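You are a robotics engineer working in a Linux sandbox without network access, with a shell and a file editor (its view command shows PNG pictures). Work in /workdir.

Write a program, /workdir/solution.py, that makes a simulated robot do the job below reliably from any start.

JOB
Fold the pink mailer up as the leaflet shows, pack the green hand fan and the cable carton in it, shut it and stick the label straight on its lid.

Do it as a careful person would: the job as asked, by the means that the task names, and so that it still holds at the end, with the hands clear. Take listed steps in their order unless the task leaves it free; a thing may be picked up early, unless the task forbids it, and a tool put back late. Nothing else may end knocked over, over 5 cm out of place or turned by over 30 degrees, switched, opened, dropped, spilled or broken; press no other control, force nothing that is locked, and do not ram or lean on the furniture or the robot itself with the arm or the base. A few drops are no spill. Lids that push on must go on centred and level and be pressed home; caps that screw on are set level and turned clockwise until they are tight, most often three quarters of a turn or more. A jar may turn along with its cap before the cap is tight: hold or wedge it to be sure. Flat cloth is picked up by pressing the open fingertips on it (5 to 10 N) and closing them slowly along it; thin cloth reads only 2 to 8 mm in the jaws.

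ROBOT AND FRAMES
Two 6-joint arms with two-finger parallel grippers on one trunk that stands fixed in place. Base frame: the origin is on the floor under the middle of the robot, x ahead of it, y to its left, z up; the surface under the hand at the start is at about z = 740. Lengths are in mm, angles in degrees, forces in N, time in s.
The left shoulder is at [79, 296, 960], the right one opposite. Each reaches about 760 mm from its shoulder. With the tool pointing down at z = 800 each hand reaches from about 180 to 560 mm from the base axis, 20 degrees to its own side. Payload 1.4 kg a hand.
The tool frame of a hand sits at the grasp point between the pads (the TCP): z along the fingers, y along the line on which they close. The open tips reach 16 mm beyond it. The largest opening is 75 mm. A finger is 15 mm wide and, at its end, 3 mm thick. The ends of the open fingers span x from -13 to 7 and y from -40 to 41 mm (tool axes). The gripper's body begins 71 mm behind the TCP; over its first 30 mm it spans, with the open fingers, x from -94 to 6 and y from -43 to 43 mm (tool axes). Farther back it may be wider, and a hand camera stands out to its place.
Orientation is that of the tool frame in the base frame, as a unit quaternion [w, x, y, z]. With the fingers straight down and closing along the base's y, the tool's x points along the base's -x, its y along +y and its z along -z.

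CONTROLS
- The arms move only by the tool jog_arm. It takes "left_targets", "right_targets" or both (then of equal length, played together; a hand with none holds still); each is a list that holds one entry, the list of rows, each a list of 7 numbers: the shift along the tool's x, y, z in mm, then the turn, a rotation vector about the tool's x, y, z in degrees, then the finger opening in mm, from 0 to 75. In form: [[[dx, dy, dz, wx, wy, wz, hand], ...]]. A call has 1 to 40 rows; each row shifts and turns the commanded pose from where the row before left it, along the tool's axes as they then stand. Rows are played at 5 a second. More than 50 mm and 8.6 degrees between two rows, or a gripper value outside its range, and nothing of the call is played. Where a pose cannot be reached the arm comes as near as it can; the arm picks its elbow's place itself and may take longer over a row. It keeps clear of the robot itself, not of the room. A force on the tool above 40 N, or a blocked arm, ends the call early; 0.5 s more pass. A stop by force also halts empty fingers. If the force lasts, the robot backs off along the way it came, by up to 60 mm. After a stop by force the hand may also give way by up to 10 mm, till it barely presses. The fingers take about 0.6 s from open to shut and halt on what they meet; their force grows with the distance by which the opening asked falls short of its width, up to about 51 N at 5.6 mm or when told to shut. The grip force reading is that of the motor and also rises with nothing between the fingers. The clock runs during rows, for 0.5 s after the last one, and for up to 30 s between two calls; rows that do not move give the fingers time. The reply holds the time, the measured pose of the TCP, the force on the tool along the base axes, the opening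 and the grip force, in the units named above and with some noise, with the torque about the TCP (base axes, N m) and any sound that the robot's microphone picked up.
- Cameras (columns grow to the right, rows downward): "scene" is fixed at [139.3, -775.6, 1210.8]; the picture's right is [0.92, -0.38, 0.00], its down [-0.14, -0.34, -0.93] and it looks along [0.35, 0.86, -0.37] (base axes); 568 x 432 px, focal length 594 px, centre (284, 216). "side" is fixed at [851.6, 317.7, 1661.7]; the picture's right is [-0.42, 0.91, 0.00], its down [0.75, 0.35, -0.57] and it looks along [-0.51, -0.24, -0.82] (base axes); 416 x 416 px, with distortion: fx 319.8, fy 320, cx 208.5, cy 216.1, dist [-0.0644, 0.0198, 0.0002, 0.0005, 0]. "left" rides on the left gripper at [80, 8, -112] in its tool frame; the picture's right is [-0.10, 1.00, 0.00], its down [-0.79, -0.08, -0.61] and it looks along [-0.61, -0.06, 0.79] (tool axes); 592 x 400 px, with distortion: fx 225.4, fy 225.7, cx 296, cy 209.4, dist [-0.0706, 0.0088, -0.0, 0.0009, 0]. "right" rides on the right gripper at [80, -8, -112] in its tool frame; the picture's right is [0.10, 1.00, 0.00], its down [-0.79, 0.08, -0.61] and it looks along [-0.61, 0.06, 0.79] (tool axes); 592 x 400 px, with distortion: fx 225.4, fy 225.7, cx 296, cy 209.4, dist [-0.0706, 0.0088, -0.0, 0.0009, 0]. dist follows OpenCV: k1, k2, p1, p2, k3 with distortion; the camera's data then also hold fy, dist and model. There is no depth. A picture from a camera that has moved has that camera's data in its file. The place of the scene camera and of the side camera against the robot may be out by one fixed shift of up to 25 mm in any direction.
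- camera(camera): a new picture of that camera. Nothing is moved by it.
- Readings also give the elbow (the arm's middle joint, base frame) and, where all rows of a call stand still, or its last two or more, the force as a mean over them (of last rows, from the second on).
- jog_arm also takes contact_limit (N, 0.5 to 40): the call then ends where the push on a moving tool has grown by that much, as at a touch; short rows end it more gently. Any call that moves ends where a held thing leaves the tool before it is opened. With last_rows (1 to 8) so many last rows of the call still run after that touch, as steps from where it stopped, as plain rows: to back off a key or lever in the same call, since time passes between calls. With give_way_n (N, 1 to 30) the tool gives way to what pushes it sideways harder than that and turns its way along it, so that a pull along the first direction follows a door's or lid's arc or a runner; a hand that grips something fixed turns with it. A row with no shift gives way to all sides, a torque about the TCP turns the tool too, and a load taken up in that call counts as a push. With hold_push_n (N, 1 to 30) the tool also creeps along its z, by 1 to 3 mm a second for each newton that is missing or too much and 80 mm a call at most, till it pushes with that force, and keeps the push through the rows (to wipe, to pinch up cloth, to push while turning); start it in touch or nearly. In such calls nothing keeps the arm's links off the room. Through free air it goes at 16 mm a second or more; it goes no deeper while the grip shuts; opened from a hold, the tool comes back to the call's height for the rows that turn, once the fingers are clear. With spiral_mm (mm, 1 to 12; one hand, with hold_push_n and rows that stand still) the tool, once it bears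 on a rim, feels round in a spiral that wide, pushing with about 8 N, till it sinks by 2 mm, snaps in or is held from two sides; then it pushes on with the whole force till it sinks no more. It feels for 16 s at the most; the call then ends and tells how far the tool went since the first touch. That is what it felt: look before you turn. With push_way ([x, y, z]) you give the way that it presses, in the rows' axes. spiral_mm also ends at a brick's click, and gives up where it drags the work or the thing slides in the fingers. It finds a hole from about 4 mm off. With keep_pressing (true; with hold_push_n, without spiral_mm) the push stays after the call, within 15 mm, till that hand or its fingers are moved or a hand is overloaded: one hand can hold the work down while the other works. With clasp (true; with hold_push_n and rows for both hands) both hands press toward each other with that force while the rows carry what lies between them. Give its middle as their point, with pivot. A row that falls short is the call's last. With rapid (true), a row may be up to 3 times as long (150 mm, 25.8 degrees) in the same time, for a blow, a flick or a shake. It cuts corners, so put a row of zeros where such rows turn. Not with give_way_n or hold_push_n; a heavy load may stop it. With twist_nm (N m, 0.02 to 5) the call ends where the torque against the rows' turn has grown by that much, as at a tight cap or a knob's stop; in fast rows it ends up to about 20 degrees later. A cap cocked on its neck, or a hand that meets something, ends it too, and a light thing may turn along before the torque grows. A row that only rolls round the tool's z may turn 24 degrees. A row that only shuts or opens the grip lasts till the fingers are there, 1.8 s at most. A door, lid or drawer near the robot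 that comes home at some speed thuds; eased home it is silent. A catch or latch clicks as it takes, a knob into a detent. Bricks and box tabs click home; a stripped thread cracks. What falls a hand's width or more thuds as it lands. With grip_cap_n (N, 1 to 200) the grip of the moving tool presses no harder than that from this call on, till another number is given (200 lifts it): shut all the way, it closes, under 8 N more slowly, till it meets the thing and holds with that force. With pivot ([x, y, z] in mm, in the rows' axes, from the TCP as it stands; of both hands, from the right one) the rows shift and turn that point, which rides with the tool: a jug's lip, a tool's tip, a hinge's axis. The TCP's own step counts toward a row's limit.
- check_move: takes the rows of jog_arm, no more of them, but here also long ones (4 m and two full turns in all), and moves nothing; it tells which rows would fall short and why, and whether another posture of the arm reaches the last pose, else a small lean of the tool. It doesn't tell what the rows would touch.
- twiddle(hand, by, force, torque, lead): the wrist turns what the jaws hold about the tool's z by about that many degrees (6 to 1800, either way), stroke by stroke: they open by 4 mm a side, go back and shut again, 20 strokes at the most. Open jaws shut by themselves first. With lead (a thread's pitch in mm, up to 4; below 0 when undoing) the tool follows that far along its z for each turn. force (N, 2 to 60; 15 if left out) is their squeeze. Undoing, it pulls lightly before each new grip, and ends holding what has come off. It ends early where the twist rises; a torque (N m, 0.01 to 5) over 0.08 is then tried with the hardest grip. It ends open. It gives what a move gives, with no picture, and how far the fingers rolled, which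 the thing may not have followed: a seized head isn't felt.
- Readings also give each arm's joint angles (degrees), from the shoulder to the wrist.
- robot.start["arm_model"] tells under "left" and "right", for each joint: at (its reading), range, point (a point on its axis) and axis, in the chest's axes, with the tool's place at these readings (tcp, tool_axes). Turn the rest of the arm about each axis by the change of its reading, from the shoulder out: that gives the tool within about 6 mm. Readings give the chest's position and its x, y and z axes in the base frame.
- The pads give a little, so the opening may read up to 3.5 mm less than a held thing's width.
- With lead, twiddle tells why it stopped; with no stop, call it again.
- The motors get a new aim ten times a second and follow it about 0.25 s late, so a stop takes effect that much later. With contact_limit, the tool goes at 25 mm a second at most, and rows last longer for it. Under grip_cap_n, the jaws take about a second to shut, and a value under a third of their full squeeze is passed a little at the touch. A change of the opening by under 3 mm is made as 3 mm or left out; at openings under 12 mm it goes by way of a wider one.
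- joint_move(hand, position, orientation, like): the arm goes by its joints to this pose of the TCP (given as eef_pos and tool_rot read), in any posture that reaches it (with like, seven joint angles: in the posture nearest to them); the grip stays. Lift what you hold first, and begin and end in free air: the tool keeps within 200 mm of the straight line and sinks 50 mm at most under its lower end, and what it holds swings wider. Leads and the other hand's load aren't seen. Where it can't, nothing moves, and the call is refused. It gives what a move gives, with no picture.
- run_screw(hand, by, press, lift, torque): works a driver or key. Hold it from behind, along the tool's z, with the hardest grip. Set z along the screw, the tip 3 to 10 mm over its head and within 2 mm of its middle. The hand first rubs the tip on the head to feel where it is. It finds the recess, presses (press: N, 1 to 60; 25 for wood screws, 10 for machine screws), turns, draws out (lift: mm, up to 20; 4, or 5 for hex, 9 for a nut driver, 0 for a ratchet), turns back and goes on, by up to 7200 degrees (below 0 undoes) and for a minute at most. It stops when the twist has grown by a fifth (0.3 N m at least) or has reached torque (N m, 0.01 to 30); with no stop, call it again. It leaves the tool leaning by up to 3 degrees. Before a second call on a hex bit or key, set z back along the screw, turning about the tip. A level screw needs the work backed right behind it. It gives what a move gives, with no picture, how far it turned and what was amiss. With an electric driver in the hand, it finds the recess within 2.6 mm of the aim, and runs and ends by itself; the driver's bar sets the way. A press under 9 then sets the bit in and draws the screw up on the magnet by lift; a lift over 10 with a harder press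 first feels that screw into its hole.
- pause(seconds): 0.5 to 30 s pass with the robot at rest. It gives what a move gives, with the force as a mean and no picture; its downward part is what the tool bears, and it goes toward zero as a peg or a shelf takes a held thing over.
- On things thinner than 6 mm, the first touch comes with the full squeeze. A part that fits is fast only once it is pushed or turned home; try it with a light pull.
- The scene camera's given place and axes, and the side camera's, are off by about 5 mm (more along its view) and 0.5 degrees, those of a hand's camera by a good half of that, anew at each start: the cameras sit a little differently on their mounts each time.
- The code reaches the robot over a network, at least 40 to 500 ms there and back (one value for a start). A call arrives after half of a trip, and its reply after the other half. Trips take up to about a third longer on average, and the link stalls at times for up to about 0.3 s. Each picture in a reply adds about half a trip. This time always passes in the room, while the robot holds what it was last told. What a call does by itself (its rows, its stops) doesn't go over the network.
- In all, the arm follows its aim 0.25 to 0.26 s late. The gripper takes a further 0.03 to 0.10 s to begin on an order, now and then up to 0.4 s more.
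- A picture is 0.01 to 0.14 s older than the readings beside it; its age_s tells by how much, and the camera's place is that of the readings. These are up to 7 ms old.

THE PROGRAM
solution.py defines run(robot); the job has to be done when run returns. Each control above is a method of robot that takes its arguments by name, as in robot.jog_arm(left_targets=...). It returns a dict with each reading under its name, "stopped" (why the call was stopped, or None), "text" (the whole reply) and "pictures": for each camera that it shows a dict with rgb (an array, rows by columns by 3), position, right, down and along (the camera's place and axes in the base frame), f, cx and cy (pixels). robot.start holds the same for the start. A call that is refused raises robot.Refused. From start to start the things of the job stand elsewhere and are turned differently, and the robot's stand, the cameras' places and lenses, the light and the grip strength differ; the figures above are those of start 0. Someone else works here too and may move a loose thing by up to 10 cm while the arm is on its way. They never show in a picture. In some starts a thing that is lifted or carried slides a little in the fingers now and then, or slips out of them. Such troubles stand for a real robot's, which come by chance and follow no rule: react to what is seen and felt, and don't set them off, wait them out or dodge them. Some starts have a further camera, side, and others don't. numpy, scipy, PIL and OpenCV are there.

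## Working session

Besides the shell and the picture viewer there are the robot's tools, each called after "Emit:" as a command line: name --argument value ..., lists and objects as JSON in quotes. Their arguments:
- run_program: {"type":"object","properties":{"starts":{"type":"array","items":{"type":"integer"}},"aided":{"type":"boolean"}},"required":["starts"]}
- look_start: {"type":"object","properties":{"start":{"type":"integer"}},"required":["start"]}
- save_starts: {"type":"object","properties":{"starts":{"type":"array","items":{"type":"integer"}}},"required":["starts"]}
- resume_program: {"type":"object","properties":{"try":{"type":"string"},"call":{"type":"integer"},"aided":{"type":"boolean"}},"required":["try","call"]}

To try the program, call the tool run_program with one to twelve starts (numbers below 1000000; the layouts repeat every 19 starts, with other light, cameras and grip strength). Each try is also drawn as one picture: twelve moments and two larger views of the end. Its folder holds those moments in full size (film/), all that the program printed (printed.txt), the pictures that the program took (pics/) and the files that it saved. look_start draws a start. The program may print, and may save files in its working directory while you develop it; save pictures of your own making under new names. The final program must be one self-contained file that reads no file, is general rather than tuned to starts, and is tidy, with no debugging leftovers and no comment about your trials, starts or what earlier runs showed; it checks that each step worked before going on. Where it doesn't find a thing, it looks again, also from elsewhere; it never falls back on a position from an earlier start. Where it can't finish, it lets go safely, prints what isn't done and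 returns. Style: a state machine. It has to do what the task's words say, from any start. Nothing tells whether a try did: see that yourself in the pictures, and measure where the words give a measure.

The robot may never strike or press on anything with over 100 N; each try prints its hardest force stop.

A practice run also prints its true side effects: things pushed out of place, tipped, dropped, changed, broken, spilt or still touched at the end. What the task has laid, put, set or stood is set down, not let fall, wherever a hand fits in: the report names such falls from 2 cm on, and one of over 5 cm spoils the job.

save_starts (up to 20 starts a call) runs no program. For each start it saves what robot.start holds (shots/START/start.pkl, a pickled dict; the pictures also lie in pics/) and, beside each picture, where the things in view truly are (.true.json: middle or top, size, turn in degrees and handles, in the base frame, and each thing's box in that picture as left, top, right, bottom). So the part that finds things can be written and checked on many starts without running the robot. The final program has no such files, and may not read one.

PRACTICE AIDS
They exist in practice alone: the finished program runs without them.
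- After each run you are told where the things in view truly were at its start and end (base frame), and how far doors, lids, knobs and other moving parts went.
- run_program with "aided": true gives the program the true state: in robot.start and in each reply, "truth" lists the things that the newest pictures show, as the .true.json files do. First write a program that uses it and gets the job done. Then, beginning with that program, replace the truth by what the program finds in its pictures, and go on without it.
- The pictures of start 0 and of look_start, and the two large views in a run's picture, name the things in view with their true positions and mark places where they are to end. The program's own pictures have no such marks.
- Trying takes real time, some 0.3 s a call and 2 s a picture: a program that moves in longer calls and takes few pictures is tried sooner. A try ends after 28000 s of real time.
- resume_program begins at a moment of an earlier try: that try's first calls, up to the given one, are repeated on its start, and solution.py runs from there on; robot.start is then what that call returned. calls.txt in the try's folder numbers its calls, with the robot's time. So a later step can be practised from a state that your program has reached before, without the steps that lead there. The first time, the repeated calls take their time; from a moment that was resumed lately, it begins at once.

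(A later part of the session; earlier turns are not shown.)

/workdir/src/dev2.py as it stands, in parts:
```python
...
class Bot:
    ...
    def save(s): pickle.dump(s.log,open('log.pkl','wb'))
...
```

```bash
cd /workdir; ls p; wc -l p/*; cat p/h_label.py
```

```text
a_geo.py
b_mailer.py
c0_see.py
c1_track.py
d_plan.py
e_arms.py
f_ways.py
g_goods.py
h_label.py
i_bench.py
j_job.py
k_run.py
x_dev.py
y_exp.py
   235 p/a_geo.py
    76 p/b_mailer.py
   151 p/c0_see.py
   292 p/c1_track.py
   127 p/d_plan.py
   126 p/e_arms.py
   197 p/f_ways.py
    75 p/g_goods.py
    66 p/h_label.py
   223 p/i_bench.py
   670 p/j_job.py
    37 p/k_run.py
   147 p/x_dev.py
     2 p/y_exp.py
  2424 total

# ---------------------------------------------------------------- the label, in a frame at its middle with x away from its free end

LABEL = 50.
LABEL_OUTLINE = oblong(-LABEL, LABEL, LABEL)
LABEL_BEND = LABEL / 3
ON_LID = shift(0, 0, 78)
HOLD_TOP = way((29, 90, 79), lean(110, 12, 110), 50, force=(0, 0, -20))


def feeder_blocks(label):
    """The feeder, and the label's free end that stands out from it."""
    return [block(label, (-28, -62, -75), (95, 62, 1)), block(label, (-54, -54, -6), (-28, 54, 4))]


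class Pinch(NamedTuple):
    """The right hand's pads about the left (1) or right (-1) corner of the label's free end, which they bend up by tilt as they shut."""
    tilt: float
    swivel: float
    corner: int

    def way(self, grip=0., roll=0., lift=0.):
        """The pinch, rolled up about the inner side of that corner, and lifted."""
        bent = [-LABEL_BEND - 19 * cosd(self.tilt), 19 * sind(self.tilt)]
        x, z = np.array(bent) + np.subtract([-39, -10], bent) * grip / 32
        R = rot('y', self.tilt) @ rot('z', self.swivel * self.corner) @ rot('y', -90) @ lean(0, 0, 270)
        w = way((x, 30, z), R, grip, pad(grip, 1)).moved(shift(0, LABEL_BEND, lift) @ pose(rot('x', roll)) @ shift(y=-LABEL_BEND))
        return w if self.corner > 0 else w.mirrored()


def on_label(X, Y, force=0.):
    return way((X, Y, 78), lean(65, 20, 90), force=(0, 0, -force))


def find_label(tracker, views):
    """Pose of the label on its feeder, roughly, or None."""
    votes = tracker.from_above(views, lambda v: v.evidence('label'), 75)
    place, share = match_shape(np.where(IN_REACH['right'], votes, np.minimum(votes, 0)), [LABEL_OUTLINE], np.arange(-45, 46, 5), 24)
    print('match label', place, round(share, 2))  # dev
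    return on_table(*place, 75) if share > .95 else None


def fit_label(pic, camera, guess, tilt=1.):
    """Pose of a label, level to within about tilt, from its white edges; and how many of their points agree."""
    turns = rot('z', np.repeat([0, 90, 180, 270], 16))
    points = np.einsum('nij,nj->ni', turns, np.c_[np.full(64, LABEL), np.tile(np.linspace(-44, 44, 16), 4), np.zeros(64)])
    outward = turns[:, :, 0]
    white = 2.5 * pic['rgb'].min(2) - 1.5 * pic['rgb'].max(2)
    x = np.zeros(6)

    def placed(x):
        return guess @ pose(from_rotvec(x[3:]), x[:3])

    for radius in (20, 12, 6, 3, 3):
        T = inv(camera) @ placed(x)
        pixels, normals = image_normals(pic, apply(T, points), np.cross(outward, [0, 0, 1]) @ T[:3, :3].T, outward @ T[:3, :3].T)
        found, fall = edge_search(white, pixels, normals, radius)
        before, after = (at_pixels(white, found + d * normals) for d in (-1.5, 2))
        good = (fall > 35) & (before > 80) & (after < .8 * before)

        def errors(x):
            misses = ((project(pic, apply(inv(camera) @ placed(x), points)) - found) * normals).sum(1)
            return np.r_[misses[good], x / [40, 40, 8, tilt, tilt, 20]]

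        x = least_squares(errors, x, loss='cauchy').x
    return placed(x), (np.abs(errors(x)[:-6]) < 1).sum()
```

```bash
cd /workdir; grep -n "def " p/j_job.py; sed -n '/def choose_pinch/,$p' p/j_job.py
```

```text
7:    def __init__(self, robot):
16:    def survey(self):
36:    def plan_work(self, views):
49:    def station(self, x, ways):
60:    def footprint(shapes):
66:    def work_area(self):
79:    def room(name, places, taken):
85:    def graspable(self, name, grasp, T, blocks=()):
89:    def packing_pose(self, name, T):
96:    def clear_table(self):
106:    def park(self, name, area):
132:    def sight(self, name):
141:    def pull(self, name):
145:        def hook(beyond, z, tilt):
160:    def pick(self, name, grasp):
173:    def carry(self, T, height):
176:    def put(self, T, height):
189:    def set_down(self, T):
197:    def edge_height(self, hand, edge):
201:    def lift_edge(self, hand, edge, expected):
225:    def lift_wing(self):
232:    def swing_lid(self, wall, top, rest):
236:        def swung(angle):
249:    def release_wing(self):
254:    def raise_front_wall(self):
265:    def raise_back_wall(self):
280:    def crease_back_wall(self):
295:    def crease_front_wall(self):
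312:    def fold_ears(self, hand):
325:    def ears_open(self, hand):
329:    def fold_right_ears(self):
337:    def straighten_front_wall(self):
349:    def straighten_back_wall(self):
358:    def roll_side(self, hand):
380:    def squeeze_side(self, hand):
392:    def seat_tabs(self, hand, clicks):
407:    def roll_right_side(self):
414:    def flatten_wing(self):
427:    def fold_left_ears(self):
432:    def roll_left_side(self):
441:    def in_box(self, name):
452:    def pack(self):
470:    def fold_wings(self):
490:    def bend_tuck(self):
505:    def shut_lid(self):
522:    def choose_pinch(self):
524:        def at_feeder(pinch):
529:        def over_lid(pinch, box):
541:    def peel_label(self):
564:    def shows_label(self, view, T, outline):
569:    def lay_label(self):
592:    def dab(self, spots):
597:    def tack_label(self):
604:    def release_label(self):
611:        def drawn(back, up):
626:    def press_label(self):
644:    def recover(self):
665:    def give_up(self):
    def choose_pinch(self):
        """A pinch that has room at the feeder and over the lid, and where the box has to lie for it."""
        def at_feeder(pinch):
            ways = [pinch.way(32).moved(shift(x=x)) for x in (-50, 0)] + [pinch.way(0, 20, 20), pinch.way(0, 0, 75)]
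            room = self.ease('right', [w.moved(self.feeder) for w in ways], FURNITURE)
            return min(room, 9) - abs(pinch.swivel) / 20 - abs(pinch.tilt - 32) / 8 - (pinch.corner < 0)

        def over_lid(pinch, box):
            ways = [pinch.way().moved(box @ ON_LID @ shift(x, 0, z)) for x, z in ((0, 0), (0, 70), (-45, 35))]
            moved = distance(box, self.box) + 2 * abs(yaw_of(inv(box) @ self.box))
            return min(self.ease('right', ways, FURNITURE), 8) - 2 * (moved > 1) - moved / 60

        pinches = [Pinch(tilt, swivel, corner) for tilt in (32, 38, 26) for swivel in range(-36, 25, 6) for corner in (1, -1)]
        merits = {pinch: at_feeder(pinch) for pinch in pinches}
        far = self.stations['far']
        boxes = [self.box] + [far @ pose(rot('z', yaw), (x, y, 0)) for x in (0, 30) for y in (0, -40, -80) for yaw in (0, 12, 20)]
        options = [(pinch, box) for pinch in pinches if merits[pinch] > max(merits.values()) - 8 for box in boxes]
        return max(options, key=lambda option: merits[option[0]] + over_lid(*option))

    def peel_label(self):
        """Take the label by a corner of its free end and roll that corner up, so that it peels off its backing."""
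        arms = self.arms
        pinch, box = self.choose_pinch()
        print('grip', tuple(pinch), box[:2, 3], round(yaw_of(box)))  # dev
        self.bring(box)
        self.step_aside('right', 'left')
        self.look('right')
        arms.travel('right', pinch.way(32).moved(self.feeder @ shift(x=-50)), self.obstacles())
        view = self.view('right')
        label, agreeing = fit_label(view.pic, self.tracker.camera(view), self.feeder)
        print('label', agreeing, (inv(self.feeder) @ label)[:3, 3], to_rotvec((inv(self.feeder) @ label)[:3, :3]))  # dev
        if agreeing < 35:
            self.feeder = self.locate('label')
            raise Trouble('the label has moved')
        self.feeder = label
        arms.follow({'right': [pinch.way(32).moved(label @ shift(x=x)) for x in (-44, -30, 3)]}, 8)
        arms.follow({'right': [pinch.way(width).moved(label) for width in [22, 12] + [0] * 6]}, 8, grip_cap_n=200)
        arms.follow({'right': [pinch.way(0, *key).moved(label) for key in ((10, 0), (10, 0), (20, 3), (20, 3), (20, 20), (20, 20))]}, 4, 3)
        arms.follow({'right': [pinch.way(0, *key).moved(label) for key in ((10, 50), (0, 75))]}, 8, 3)
        self.pinch = pinch
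        return 'lay_label'

    def shows_label(self, view, T, outline):
        part = silhouette(view.pic, [apply(inv(self.tracker.camera(view)) @ T, dense(outline, 0))])
        print('white', round(view.white[part > 0].mean(), 2))  # dev
        return view.white[part > 0].mean() > .25

    def lay_label(self):
        """Hold the label over the lid, set it straight as the other hand's camera sees it, and lay it down."""
        if self.pinch is None:
            return 'peel_label'
        arms, pinch = self.arms, self.pinch.way()
        self.goto('left', AWAY)
        arms.travel('right', pinch.moved(shift(z=70) @ self.box @ ON_LID), self.obstacles(), 25)
        arms.follow({'right': [pinch.moved(shift(z=35) @ self.box @ ON_LID)]}, 5)
        self.goto('left', OVER_LID)
        view = self.view('left')
        self.look('left', [view])
        camera, held = self.tracker.camera(view), self.tracker.true_pose('right', arms.aim['right']) @ inv(pinch.pose)
        if not self.shows_label(view, held, LABEL_OUTLINE):
            self.pinch = None
            raise Trouble('the label is not in the hand')
        seen, agreeing = fit_label(view.pic, camera, held, 6)
        off = inv(held) @ seen if agreeing > 25 else EYE
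        print('label held', agreeing, (inv(held) @ seen)[:3, 3], to_rotvec((inv(held) @ seen)[:3, :3]))  # dev
        spot = self.box @ ON_LID @ shift(x=-2) @ inv(pose(rot('z', yaw_of(off)), (*off[:2, 3], 0)))
        self.goto('left', AWAY)
        arms.follow({'right': [pinch.moved(shift(z=z) @ spot) for z in (35, 35, 15, 6, 0, -4, -8, -8)]}, 5)
        return 'tack_label'

    def dab(self, spots):
        self.goto('left', on_label(*spots[0]).moved(shift(z=25)))
        self.do('left', [on_label(X, Y, force).moved(shift(z=z)) for X, Y in spots
                         for z, force in ((14, 0), (0, 0), (0, 7), (0, 7), (0, 0), (14, 0))], 10)

    def tack_label(self):
        """Press the label's far end on while its near end is still held, and its middle if the hands have room."""
        with suppress(Trouble):
            self.dab([(5, 0)])
        self.dab([(33, 0)])
        return 'release_label'

    def release_label(self):
        """Hold the box down, and draw the fingers slowly off the label's glue; a label that comes along is laid again."""
        arms, pinch, self.pinch = self.arms, self.pinch, None
        if pinch is None:
            return 'press_label'
        free = Way(self.tracker.true_pose('right', arms.aim['right']) @ shift(y=-4 * pinch.corner), 10)

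        def drawn(back, up):
            return free.moved(shift(*self.box[:3, :3] @ (-back, 0, up)))

        resting = Way(HOLD_TOP.pose, HOLD_TOP.grip)
        self.goto('left', resting.moved(shift(z=20)))
        self.do('left', [resting, HOLD_TOP], 10)
        arms.follow({'right': [drawn(0, 5)] * 4}, 5)
        arms.follow({'right': [drawn(15, 7), drawn(40, 13)]}, 1.2)
        self.do('left', [resting, resting.moved(shift(z=30)), resting.moved(shift(z=45)).gripping(70)], 10)
        stuck = self.shows_label(self.view('left'), self.box @ ON_LID, oblong(25, 43, 38))
        self.goto('left', AWAY)
        arms.follow({'right': [drawn(45, 40)] + [drawn(45, 40).gripping(0)] * 4}, 5)
        self.pinch = None if stuck else pinch
        return 'press_label' if stuck else 'lay_label'

    def press_label(self):
        self.step_aside('right')
        self.bring(self.stations['far'], 50)
        self.approach('left', OVER_LID)
        self.dab([(X, Y) for X in (33, 0, -33) for Y in (0, 33, -33)][1:])
        self.goto('left', OVER_LID)
        view = self.view('left')
        self.step_aside('left')
        self.look('left', [view])
        label, agreeing = fit_label(view.pic, self.tracker.camera(view), self.box @ ON_LID)
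        off = inv(self.box @ ON_LID) @ label
        print('label on lid', agreeing, off[:3, 3], to_rotvec(off[:3, :3]))  # dev
        if agreeing < 35 or abs(yaw_of(off)) > 6:
            raise Trouble('the label does not lie flat and straight')
        return 'done'

    # ------------------------------------------------------------ after trouble

    def recover(self):
        """Set down what is carried, free the hands, except one that holds the label, and look at the mailer anew."""
        arms, hands = self.arms, HANDS if self.pinch is None else ('left',)
        if self.carried and arms.width('left') > 10:
            self.set_down(self.carried[2])
        self.carried, arms.load['left'] = None, NO_LOAD
        for hand in sorted(hands, key=lambda h: self.holding[h] is not None):
            if self.holding[hand] is None:
                free = Way(arms.where(hand), min(75, arms.width(hand) + 14) if arms.width(hand) > 1 else 0)
                back = [w for w in (free.backed(40), free.backed(40).moved(shift(z=40))) if joint_margin(ik(hand, w.pose)) > 3]
                with suppress(Trouble):
                    arms.follow({hand: [free] * 3 + back}, grip_cap_n=200)
            self.let_go(hand)
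        if self.feeder is not None:
            for hand in hands * 2:
                with suppress(Trouble):
                    self.goto(hand, ASIDE if self.pinch is None else AWAY)
            self.find_mailer(self.views('left'), 160)
            if self.expected:
                self.check('left')

    def give_up(self):
        """Let go of the label too, and take the hands clear."""
        if self.pinch is not None:
            self.pinch = None
            self.arms.follow({'right': [Way(self.arms.where('right'), 10)] * 3})
            self.recover()
```

```bash
cd /workdir; python3 - <<'E'
from PIL import Image, ImageDraw
import os
def sheet(run,names,out,cols=3):
    ims=[Image.open(f'runs/{run}/pics/{n}.png').convert('RGB') for n in names]
    w,h=ims[0].size
    S=Image.new('RGB',(w*cols,h*((len(ims)+cols-1)//cols)))
    for i,(im,n) in enumerate(zip(ims,names)):
        ImageDraw.Draw(im).text((5,5),n,fill=(255,0,0))
        S.paste(im,(w*(i%cols),h*(i//cols)))
    S.save(out)
sheet('113_start160',['596_right','599_right','616_left','640_left','650_left','661_left'],'tmp/a.png')
sheet('113_start180',['619_right','637_left','660_left','670_left','681_left','751_left'],'tmp/b.png')
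E
ls runs/113_start160 runs/113_start160/film; cat runs/113_start160/printed.txt; cat runs/113_start180/printed.txt
```

```text
runs/113_start160:
calls.txt
film
film.png
pics
printed.txt
solution.py

runs/113_start160/film:
00_0s.png
01_68s.png
02_115s.png
03_203s.png
04_321s.png
05_412s.png
06_519s.png
07_618s.png
08_778s.png
09_969s.png
10_1022s.png
11_1129s.png
press_label: the label does not lie flat and straight
press_label: the label does not lie flat and straight
press_label: the label does not lie flat and straight
press_label: the label does not lie flat and straight
press_label: the label does not lie flat and straight
Not done: press label
clear_table: the fan has moved
press_label: the label does not lie flat and straight
press_label: the label does not lie flat and straight
The mailer is folded, packed, shut and labelled.
```

View /workdir/tmp/a.png

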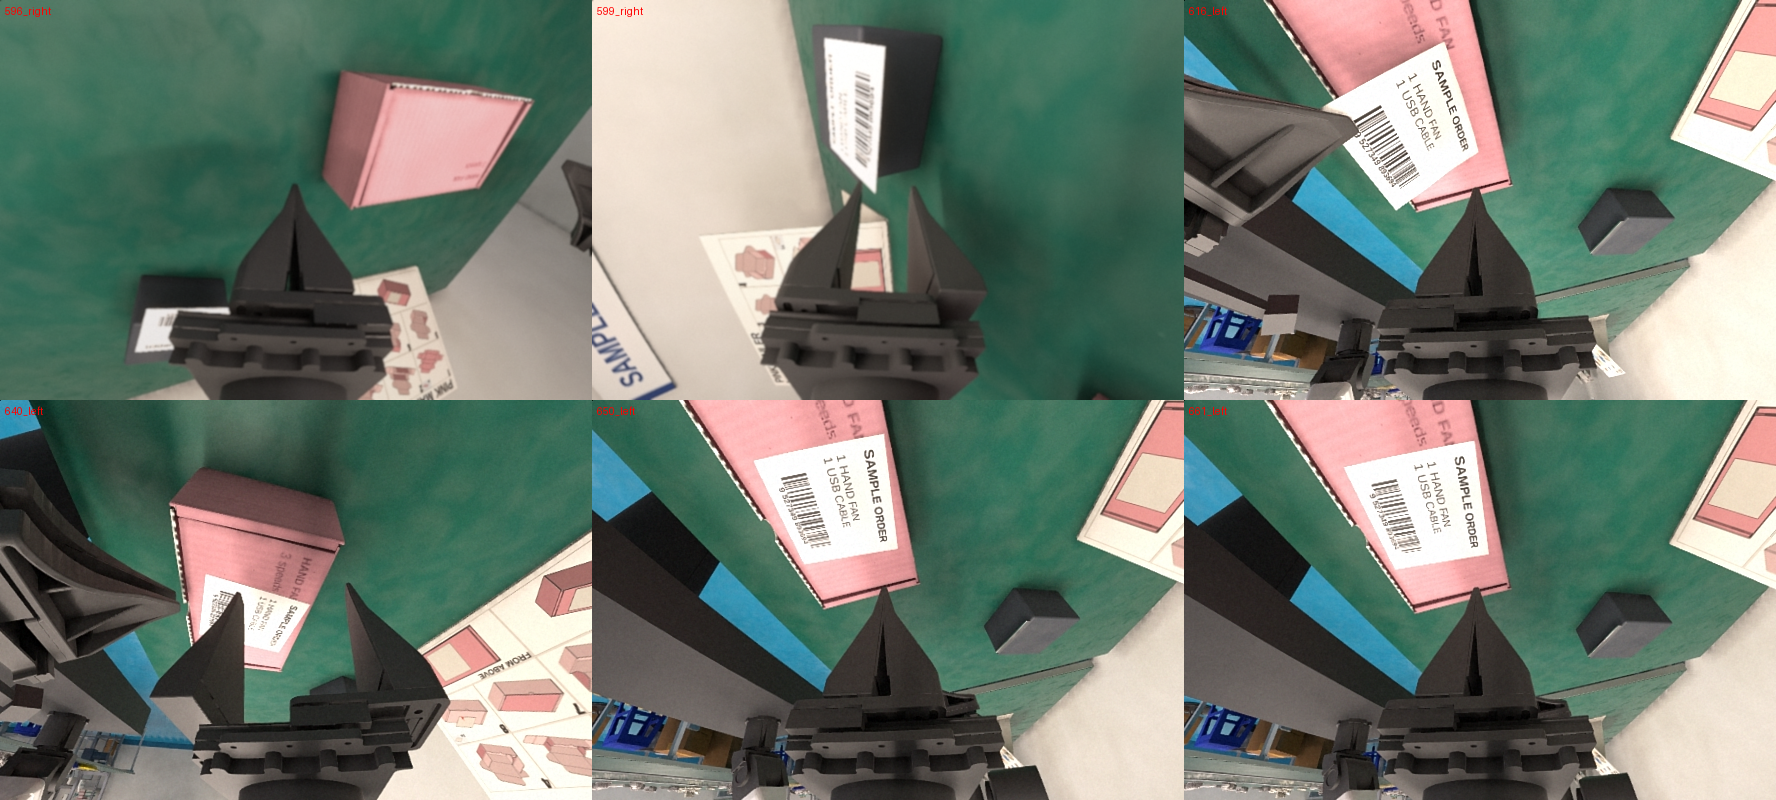

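View /workdir/tmp/b.png

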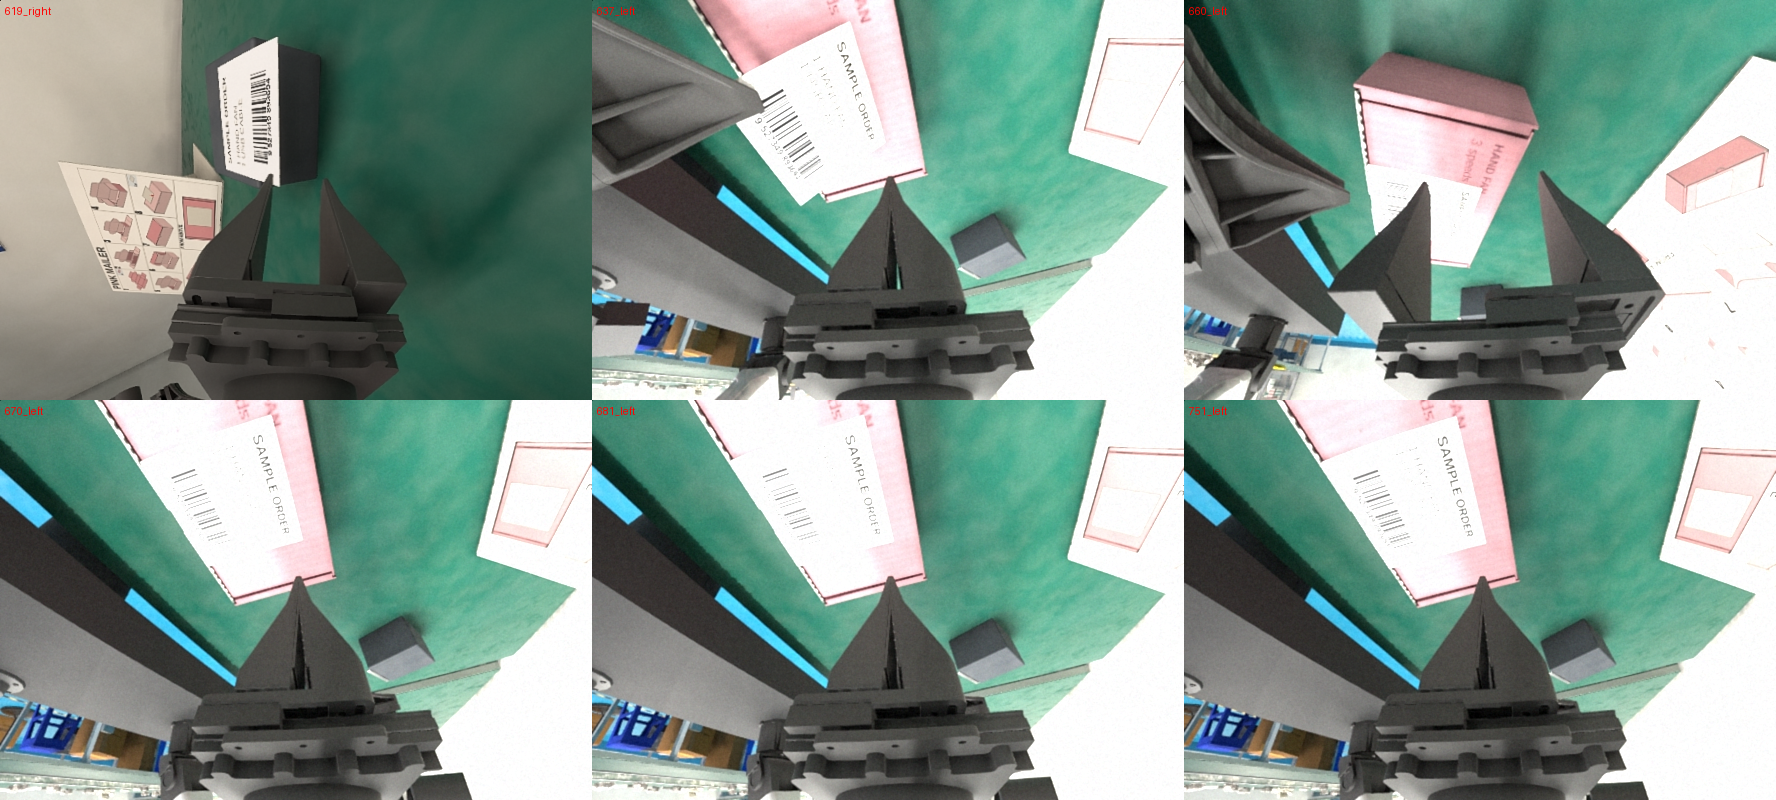

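```bash
cd /workdir; cat p/c0_see.py; cat p/c1_track.py
```

```text
# ---------------------------------------------------------------- pictures

TABLE_COLOUR = np.array([46., 90, 74])


class View:
    """A picture sorted by colour, with the opening of the hand that took it."""

    def __init__(self, name, pic, reply):
        self.name, self.pic = name, pic
        self.width = reply.get(name + '_width')
        rgb = pic['rgb'].astype(np.float32)
        self.pinkness, self.light = rgb[..., 0] - rgb[..., 1], rgb.mean(2)
        smooth = cv2.blur(rgb, (3, 3))
        r, g, b = smooth.transpose(2, 0, 1)
        glaring = (r > 248) & (r - g > 13) & (b - g > 3)
        self.redness = np.maximum((r - g) / (r + g + 20), np.where(glaring, .1, -1))
        pink = (self.redness > .055) & (b > .86 * g)
        green = (g > 1.35 * r) & (g > b) & (b > 1.2 * r) & (g > 35)
        if green.mean() > .02:
            r, g, b = (smooth * TABLE_COLOUR / np.median(smooth[green], 0)).transpose(2, 0, 1)
        self.pink = pink & (r > 70)
        green = (g > 1.17 * r + 2) & ~pink
        self.fan = green & (g > 1.17 * b) & (b < 1.2 * r) & (g > 55)
        self.teal = green & (b > .94 * g) & (b < 1.15 * g) & (g > 1.6 * r) & (g > 60)
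        self.table = green & (b < .94 * g) & ~self.fan
        self.white = (np.minimum(r, b) > 105) & ~green & ~pink
        self.dim = ~(green | self.pink | self.white)

    def evidence(self, thing):
        """How much each pixel speaks for the thing or against it; what may be the robot does so less."""
        own = {'mailer': self.pink, 'fan': self.fan, 'carton': self.white | self.teal, 'label': self.white}[thing]
        return np.select([own, self.dim, self.white], [1, 0, -.5], -1).astype(np.float32)

    def contents(self, thing, opening):
        """The pixels in the box's opening that show a thing, tinted as it is by the card round it."""
        green = (self.redness < -.02) & ~self.teal & opening
        pale = (self.redness < .55 * np.median(self.redness[opening & self.pink])) & (self.light > 50) & opening & ~green
        return green if thing == 'fan' else cv2.morphologyEx(np.uint8(pale), cv2.MORPH_OPEN, np.ones((9, 9))) > 0


def camera_pose(pic):
    U, _, V = np.linalg.svd(np.array([pic['right'], pic['down'], pic['along']]).T)
    return pose(U @ V, pic['position'])


def project(pic, points):
    """Pixels of points given in the camera's frame."""
    z = np.maximum(points[..., 2], 1e-3)
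    x, y = np.clip(points[..., 0] / z, -2.2, 2.2), np.clip(points[..., 1] / z, -2.2, 2.2)
    if 'dist' in pic:
        k1, k2, p1, p2, k3 = pic['dist']
        r2 = x * x + y * y
        f = 1 + k1 * r2 + k2 * r2 ** 2 + k3 * r2 ** 3
        x, y = x * f + 2 * p1 * x * y + p2 * (r2 + 2 * x * x), y * f + p1 * (r2 + 2 * y * y) + 2 * p2 * x * y
    return np.stack([pic['f'] * x + pic['cx'], pic.get('fy', pic['f']) * y + pic['cy']], -1)


def at_pixels(image, pixels, outside=0.):
    return map_coordinates(image.astype(np.float32, copy=False), [pixels[..., 1], pixels[..., 0]], order=1, cval=outside)


def silhouette(pic, shapes, convex=False):
    """Mask of polygons, or of the hulls of point sets, given in the camera's frame."""
    mask = np.zeros(pic['rgb'].shape[:2], np.uint8)
    corners = np.int32(project(pic, np.vstack(shapes)) * 8)
    for shape, outline in zip(shapes, np.split(corners, np.cumsum([len(s) for s in shapes]))):
        if shape[:, 2].max() > 10:
            cv2.fillPoly(mask, [cv2.convexHull(outline) if convex else outline], 1, shift=3)
    return mask


def overlap(evidence, mask):
    return cv2.mean(evidence, mask)[0] * cv2.countNonZero(mask)


def climb(score, x, steps, halvings):
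    """Pattern search for the greatest score."""
    x, steps = np.array(x, float), np.array(steps, float)
    best = score(x)
    for _ in range(halvings):
        better = True
        while better:
            better = False
            for step in np.vstack([np.diag(steps), -np.diag(steps)]):
                value = score(x + step)
                if value > best:
                    x, best, better = x + step, value, True
        steps /= 2
    return x, best


def edge_search(image, pixels, normals, radius):
    """Strongest fall of the image along each normal: its place and its size."""
    steps = np.arange(-radius - 3, radius + 3.1, .25)
    values = at_pixels(image, pixels[:, None] + steps[None, :, None] * normals[:, None], np.nan)
    fall = np.nan_to_num(values[:, :-8] - values[:, 8:])
    best = (fall * (1 - .3 * np.abs(steps[4:-4]) / radius))[:, 8:-8].argmax(1) + 8
    rows = np.arange(len(best))
    near = best[:, None] + np.arange(-5, 6)
    weight = np.maximum(fall[rows[:, None], near] - .4 * fall[rows, best][:, None], 0) + 1e-9
    offset = (steps[4:-4][near] * weight).sum(1) / weight.sum(1)
    return pixels + offset[:, None] * normals, fall[rows, best]


def image_normals(pic, points, tangents, outward=None):
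    """Pixels of points on edges, and the edges' normals in the picture."""
    pixels = project(pic, points)
    normals = unit((project(pic, points + tangents) - pixels)[:, ::-1] * [1, -1])
    if outward is not None:
        normals *= np.sign(((project(pic, points + outward) - pixels) * normals).sum(1))[:, None]
    return pixels, normals


# ---------------------------------------------------------------- maps of the table

CELL = 4.
GRID = np.stack(np.meshgrid(np.arange(-100, 1100, CELL), np.arange(-760, 760, CELL), indexing='ij'), -1)


def cells_of(points):
    return np.clip(np.rint((points[..., :2] - GRID[0, 0]) / CELL).astype(int), 0, np.array(GRID.shape[:2]) - 1)


def from_above(pic, camera, image, height):
    """What an image shows of a level plane, and how well each cell is seen."""
    points = apply(inv(camera), np.dstack([GRID, np.full(GRID.shape[:2], TABLE + height)]))
    pixels = project(pic, points).astype(np.float32)
    maps = [cv2.remap(m.astype(np.float32), pixels[..., 0], pixels[..., 1], cv2.INTER_LINEAR)
            for m in (image, np.ones_like(image))]
    sharpness = pic['f'] ** 2 * (camera[2, 3] - TABLE - height) / norm(points) ** 3
    return maps[0], maps[1] * np.minimum(sharpness, 1) * (points[..., 2] > 30)


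def match_shape(votes, outlines, yaws, ring=0.):
    """x, y and yaw where the outlines gather the most votes and a ring about them the fewest; and their share."""
    half = int((max(norm(o).max() for o in outlines) + ring) / CELL) + 2
    found = []
    for yaw in yaws:
        shape = np.zeros((2 * half + 1,) * 2, np.uint8)
        for outline in outlines:
            corners = (outline @ rot('z', yaw)[:2, :2].T)[:, ::-1] / CELL + half
            cv2.fillPoly(shape, [np.int32(corners * 16)], 1, shift=4)
        away = cv2.distanceTransform(1 - shape, cv2.DIST_L2, 3) * CELL
        around = (away > ring / 2) & (away < ring)
        kernel = shape / shape.sum() - around / max(around.sum(), 1)
        match = cv2.filter2D(votes.astype(np.float32), -1, kernel, borderType=cv2.BORDER_CONSTANT)
        i = np.unravel_index(match.argmax(), match.shape)
        found.append((match[i], *GRID[i], yaw))
    return np.array(max(found)[1:]), max(found)[0]

# ---------------------------------------------------------------- tracking

def outline_samples():
    """Points along every panel's outline: place, outward normal, panel number, whether on a fold."""
    samples = []
    for number, (name, panel) in enumerate(PANELS.items()):
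        edges = np.roll(panel.outline, -1, 0) - panel.outline
        sense = np.sign((panel.outline[:, 0] * edges[:, 1] - panel.outline[:, 1] * edges[:, 0]).sum())
        for k, (corner, edge) in enumerate(zip(panel.outline, edges)):
            length = norm(edge)
            if length > 6 and not (name.endswith('inner') and k in (3, 7)):
                normal = [*unit([edge[1], -edge[0]]) * sense, 0]
                samples += [([*corner + t * edge, CARD / 2], normal, number, k in panel.folds)
                            for t in np.linspace(3 / length, 1 - 3 / length, max(1, int(length / 4.5)))]
    return [np.array(column) for column in zip(*samples)]


def dense(outline, z):
    """A polygon with corners every 25 mm, so that it can bend in a picture."""
    sides = [np.linspace(a, b, int(norm(b - a) / 25) + 1, endpoint=False) for a, b in zip(outline, np.roll(outline, -1, 0))]
    return np.insert(np.vstack(sides), 2, z, 1)


EDGE_POINTS, EDGE_NORMALS, EDGE_PANELS, EDGE_IS_FOLD = outline_samples()
PANEL_SHAPES = [dense(panel.outline, CARD / 2) for panel in PANELS.values()]
MOVED_BY = {hinge: np.array([hinge in lineage(name) for name in PANELS]) for hinge in HINGES}
FINGER_OUTLINE = np.array([[-45.1, 0, -41.2], [-10.3, 0, 10.1], [6.8, 0, 13.2], [6.8, 2.25, 13.2],
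                           [7.2, 6.65, -13.7], [7.8, 23.1, -55]])


def finger_samples(width):
    """Points and tangents on the fingers' outline as the hand camera sees it."""
    points, tangents = [], []
    for s in (1, -1):
        for k, parts in ((0, np.linspace(.35, .9, 6 * (width > 20))), (2, [.5, .5]),
                         (3, np.linspace(.12, .85, 7)), (4, np.linspace(.08, .85, 12))):
            edge = FINGER_OUTLINE[k + 1] - FINGER_OUTLINE[k]
            points += [(FINGER_OUTLINE[k] + t * edge + [0, width / 2, 0]) * [1, s, 1] for t in parts]
            tangents += [unit(edge) * [s, 1, s]] * len(parts)
    return np.array(points), np.array(tangents)


def twist(A, B):
    D = B @ inv(A)
    return np.r_[cv2.Rodrigues(D[:3, :3])[0].ravel(), D[:3, 3]]


def wrenches(pic, camera, points, normals):
    """How a twist of the points moves their pixels along the normals."""
    pixels = project(pic, apply(inv(camera), points))
    g = np.stack([((project(pic, apply(inv(camera), points + .1 * e)) - pixels) * normals).sum(1) / .1
                  for e in np.eye(3)], 1)
    return np.c_[np.cross(points, g), g]


def mailer_mask(pic, camera, poses):
    to_camera = inv(camera)
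    return silhouette(pic, [apply(to_camera @ T, shape) for T, shape in zip(poses.values(), PANEL_SHAPES)])


def hidden(eye, points, poses):
    """Which points lie behind a panel."""
    behind = np.zeros(len(points), bool)
    for name, T in poses.items():
        a, b = apply(inv(T), eye), apply(inv(T), points)
        t = (a[2] - CARD / 2) / (a[2] - b[:, 2] + 1e-9)
        crossing = (t > 0) & ((1 - t) * norm(b - a) > 4)
        behind[crossing] |= inside(PANELS[name].outline, (a + t[:, None] * (b - a))[crossing, :2])
    return behind


def mailer_edges(view, camera, poses, radius):
    """The edges of the pink faces that are found: their samples, points, normals and misses; how many agree and were due."""
    T = np.array(list(poses.values()))[EDGE_PANELS]
    points = np.einsum('nij,nj->ni', T[:, :3, :3], EDGE_POINTS) + T[:, :3, 3]
    outward, up = np.einsum('nij,nj->ni', T[:, :3, :3], EDGE_NORMALS), T[:, :3, 2]
    sight = unit(camera[:3, 3] - points)
    facing = (sight * up).sum(1)
    points += up * np.sign(facing)[:, None] * CARD / 2
    seen, R = apply(inv(camera), points), camera[:3, :3]
    pixels, normals = image_normals(view.pic, seen, np.cross(outward, up) @ R, outward @ R)
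    shown = (seen[:, 2] > 20) & (np.abs(facing) > .12) & (at_pixels(view.dim, pixels - 4 * normals, 1) < .5)
    shown[shown] = ~hidden(camera[:3, 3], (points - 2 * outward)[shown], poses)
    cut_width = CARD * (sight * outward).sum(1) * view.pic['f'] / norm(seen) * ~EDGE_IS_FOLD
    beyond = pixels + normals * (3 + np.maximum(cut_width, 0))[:, None]
    outermost = at_pixels(mailer_mask(view.pic, camera, poses), beyond, 1) < .5
    due = shown & outermost & (at_pixels(view.dim, beyond + normals, 1) < .5)
    found, fall = edge_search(view.pinkness, pixels, normals, radius)
    before, after = (at_pixels(view.redness, found + d * normals) for d in (-2.5, 2))
    clear = (at_pixels(view.dim, found + 3.5 * normals, 1) < .5) & (after < .04)
    cut = (cut_width > 1.5) & (radius < 6) & (after < .75 * before)
    glare = (at_pixels(view.light, found - 2.5 * normals) > 210) & (before > 0) & (after < -.1)
    good = shown & (fall > 14) & ((before > .06) | glare) & np.where(outermost, clear, cut)
    misses = ((pixels - found) * normals).sum(1)
    agreeing = (due & good & (np.abs(misses) < 2.5)).sum()
    return good, points[good], normals[good], misses[good], (agreeing, due.sum())


def finger_edges(view, mount, radius):
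    """Points, normals and misses of the fingers' outline, where it shows against the mailer."""
    points, tangents = finger_samples(view.width)
    pixels, normals = image_normals(view.pic, apply(inv(mount), points), tangents @ mount[:3, :3])
    found, fall = edge_search(-view.light, pixels, normals, min(radius, 8))
    good = (fall > 30) & (at_pixels(view.pinkness, found + 2.5 * normals) > 18)
    return points[good], normals[good], ((pixels - found) * normals).sum(1)[good]


class Tracker:
    """A Kalman filter over the errors of the arms and the cameras, the mailer's pose and its folds."""
    ERRORS = {'left': slice(0, 21), 'right': slice(21, 42), 'scene': slice(42, 48), 'side': slice(48, 54)}
    BOX = slice(54, 57)
    FOLDS = slice(57, 57 + len(HINGES))

    def __init__(self, start):
        self.x = np.zeros(self.FOLDS.stop)
        spread = np.full(len(self.x), 1e-3)
        for name, part in self.ERRORS.items():
            if name in HANDS:
                self.x[part][17:] = .04, .1, .6, 1.05
                spread[part] = (1.5, 1.5, 1.5, 3, 3, 2.5,  # joint offsets
                                .25, .25, .25, 2, 2, 4,  # camera mount
                                8, 8, 4, .7, .7,  # shift and tilt of the arm's foot
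                                .04, .06, .25, .3)  # sag per N m
            else:
                spread[part] = .5, .5, .5, 14, 14, 14
        self.P = np.diag(spread ** 2)
        self.locked = set()
        self.mounts = {h: inv(read_pose(start, h)) @ camera_pose(start['pictures'][h]) for h in HANDS}

    def index(self, hinge):
        return self.FOLDS.start + HINGES.index(hinge)

    def loosen(self, i, spread, value):
        self.P[i, :] = self.P[:, i] = 0
        self.x[i], self.P[i, i] = value, spread ** 2

    def place(self, place, spread):
        for i, value in enumerate(place):
            self.loosen(self.BOX.start + i, spread / (4 if i == 2 else 1), value)

    def expect(self, hinge, angle, spread=6.):
        self.loosen(self.index(hinge), spread, angle)

    def doubt(self, hinge):
        return self.P[self.index(hinge), self.index(hinge)] ** .5

    def lock(self, angles):
        """These folds are now held fast by others."""
        for hinge, angle in angles.items():
            self.expect(hinge, angle, 1)
        self.locked |= set(angles)

    def drift(self):
        """The mailer may have slid a little, and what stands off the table may have given way."""
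        spread = np.zeros(len(self.x))
        spread[self.BOX] = 2.5, 2.5, .8
        for name, T in panel_poses(EYE, self.angles()).items():
            if name != 'base' and name not in self.locked:
                spread[self.index(name)] = 1.2 if apply(T, dense(PANELS[name].outline, 0))[:, 2].max() > 8 else .15
        self.P += np.diag(spread ** 2)

    def box(self, x=None):
        return on_table(*(self.x if x is None else x)[self.BOX])

    def angles(self, x=None):
        return dict(zip(HINGES, (self.x if x is None else x)[self.FOLDS]))

    def poses(self, x=None):
        return panel_poses(self.box(x), self.angles(x))

    @staticmethod
    def foot(hand, errors):
        R = from_rotvec([*errors[15:17], 0])
        return pose(R, shoulder(hand) - R @ shoulder(hand) + errors[12:15])

    def true_pose(self, hand, reading, x=None):
        errors = (self.x if x is None else x)[self.ERRORS[hand]]
        q = ik(hand, reading)
        return self.foot(hand, errors) @ fk(hand, q + errors[:6] + np.r_[0, errors[17:], 0] * gravity_torque(hand, q))

    def command(self, hand, T):
        """The reading at which the tool is truly at T."""
        errors = self.x[self.ERRORS[hand]]
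        q = ik(hand, inv(self.foot(hand, errors)) @ T) - errors[:6]
        sag = np.r_[0, errors[17:], 0]
        return fk(hand, q - sag * gravity_torque(hand, q - sag * gravity_torque(hand, q)))

    def mount(self, hand, x):
        errors = x[self.ERRORS[hand]]
        return self.mounts[hand] @ pose(from_rotvec(errors[6:9]), errors[9:12])

    def camera(self, view, x=None, jitter=np.zeros(6)):
        x = self.x if x is None else x
        if view.name in HANDS:
            reading = camera_pose(view.pic) @ inv(self.mounts[view.name])
            T, mount = self.true_pose(view.name, reading, x), self.mount(view.name, x)
        else:
            T, mount, jitter = camera_pose(view.pic), EYE, jitter + x[self.ERRORS[view.name]]
        return pose(from_rotvec(jitter[:3]) @ T[:3, :3], T[:3, 3] + jitter[3:]) @ mount

    def from_above(self, views, image, height):
        """What the views together show of a level plane; image(view) is what each one shows."""
        maps, weights = zip(*(from_above(v.pic, self.camera(v), image(v), height) for v in views))
        return (np.array(maps) * weights).sum(0) / (np.sum(weights, 0) + .03)

    def scorer(self, views, thing, near):
        """A function that tells how well, in square mm or so, the masks that it is given cover the thing."""
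        sights = [(v.pic, self.camera(v), v.evidence(thing)) for v in views]
        scales = [np.clip(norm(C[:3, 3] - near[:3, 3]) / pic['f'], .7, 1.5) ** 2 for pic, C, _ in sights]
        return lambda mask: sum(s * overlap(e, mask(pic, C)) for s, (pic, C, e) in zip(scales, sights))

    def cover(self, views):
        score = self.scorer(views, 'mailer', self.box())

        def covered(x):
            poses = self.poses(x)
            return score(lambda pic, camera: mailer_mask(pic, camera, poses))
        return covered

    def choose(self, views, options):
        """Which of some sets of fold angles lets the mailer cover the most pink."""
        covered = self.cover(views)
        return max(options, key=lambda angles: covered(np.r_[self.x[:self.FOLDS.start], list({**self.angles(), **angles}.values())]))

    def scan(self, views, hinge, low, high):
        """Try a range of angles of a fold, in case it is far from where it was expected."""
        covered, i = self.cover(views), self.index(hinge)
        turns = [0, *np.arange(low, high, 3.) - self.x[i]]
        scores = [covered(self.x + turn * (np.arange(len(self.x)) == i)) - 20 * abs(turn) for turn in turns]
        self.x[i] += turns[np.argmax(scores)]
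        return self.x[i]

    def search(self, views, reach):
        """The place where the mailer covers the most pink, so far around where it was."""
        covered = self.cover(views)

        def placed(place):
            return covered(np.r_[self.x[:self.BOX.start], place, self.x[self.FOLDS]])
        steps = np.arange(-reach, reach + 1, 40)
        seeds = sorted((self.x[self.BOX] + [x, y, 0] for x in steps for y in steps), key=placed)[-2:]
        return max((climb(placed, seed, (16, 16, 6), 4) for seed in seeds), key=lambda found: found[1])[0]

    def update(self, view, seed=None):
        """Fit the state to a picture's edges, if they agree; returns how many points do, and how many should.
        The fixed cameras are too far off to measure the folds."""
        n = len(self.x)
        information = np.zeros((n + 6, n + 6))
        information[:n, :n] = np.linalg.inv(self.P)
        information[n:, n:] = np.diag(np.array([.12, .12, .12, .7, .7, .5]) ** -2)
        prior = np.r_[self.x, np.zeros(6)]
        z = prior if seed is None else np.r_[prior[:self.BOX.start], seed, prior[self.BOX.stop:]]

        def camera(z):
            return self.camera(view, z, z[n:])

        def twists(f, indices):
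            J, T = np.zeros((6, n + 6)), f(z)
            for i in indices:
                J[:, i] = twist(T, f(z + .01 * (np.arange(n + 6) == i))) / .01
            return J

        own = np.arange(n)[self.ERRORS[view.name]]
        by_camera = twists(camera, np.r_[own, n:n + 6])
        for radius in (12, 8, 5, 3, 3):
            poses = self.poses(z)
            good, points, normals, misses, (agreeing, due) = mailer_edges(view, camera(z), poses, radius)
            W = wrenches(view.pic, camera(z), points, normals)
            J = W @ (twists(self.box, np.arange(n)[self.BOX]) - by_camera)
            for hinge in HINGES:
                axis = poses[hinge][:3, :3] @ PANELS[hinge].axis
                turn = np.radians(np.r_[axis, np.cross(apply(poses[hinge], PANELS[hinge].hinge), axis)])
                J[:, self.index(hinge)] = W @ turn * MOVED_BY[hinge][EDGE_PANELS[good]]
            sigma = max(1., radius / 4) * (1 + EDGE_IS_FOLD[good])
            if view.name in HANDS:
                mount = self.mount(view.name, z)
                points, normals, off = finger_edges(view, mount, radius)
                by_mount = twists(lambda z: self.mount(view.name, z), own[6:12])
                J = np.r_[J, -wrenches(view.pic, mount, points, normals) @ by_mount]
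                misses, sigma = np.r_[misses, off], np.r_[sigma, np.full(len(off), max(.6, radius / 4))]
            step = np.zeros(n + 6)
            for _ in range(4):
                weight = 1 / (sigma ** 2 + (misses + J @ step) ** 2)
                hessian = J.T @ (J * weight[:, None]) + information
                step = -np.linalg.solve(hessian, J.T @ (misses * weight) + information @ (z - prior))
            z = z + step
        if agreeing >= .6 * due:
            too_far = [(h, angle, self.doubt(h)) for h, angle in self.angles().items() if view.name not in HANDS]
            self.x, self.P = z[:n], np.linalg.inv(hessian)[:n, :n]
            for fold in too_far:
                self.expect(*fold)
        return np.array([agreeing, due])
```

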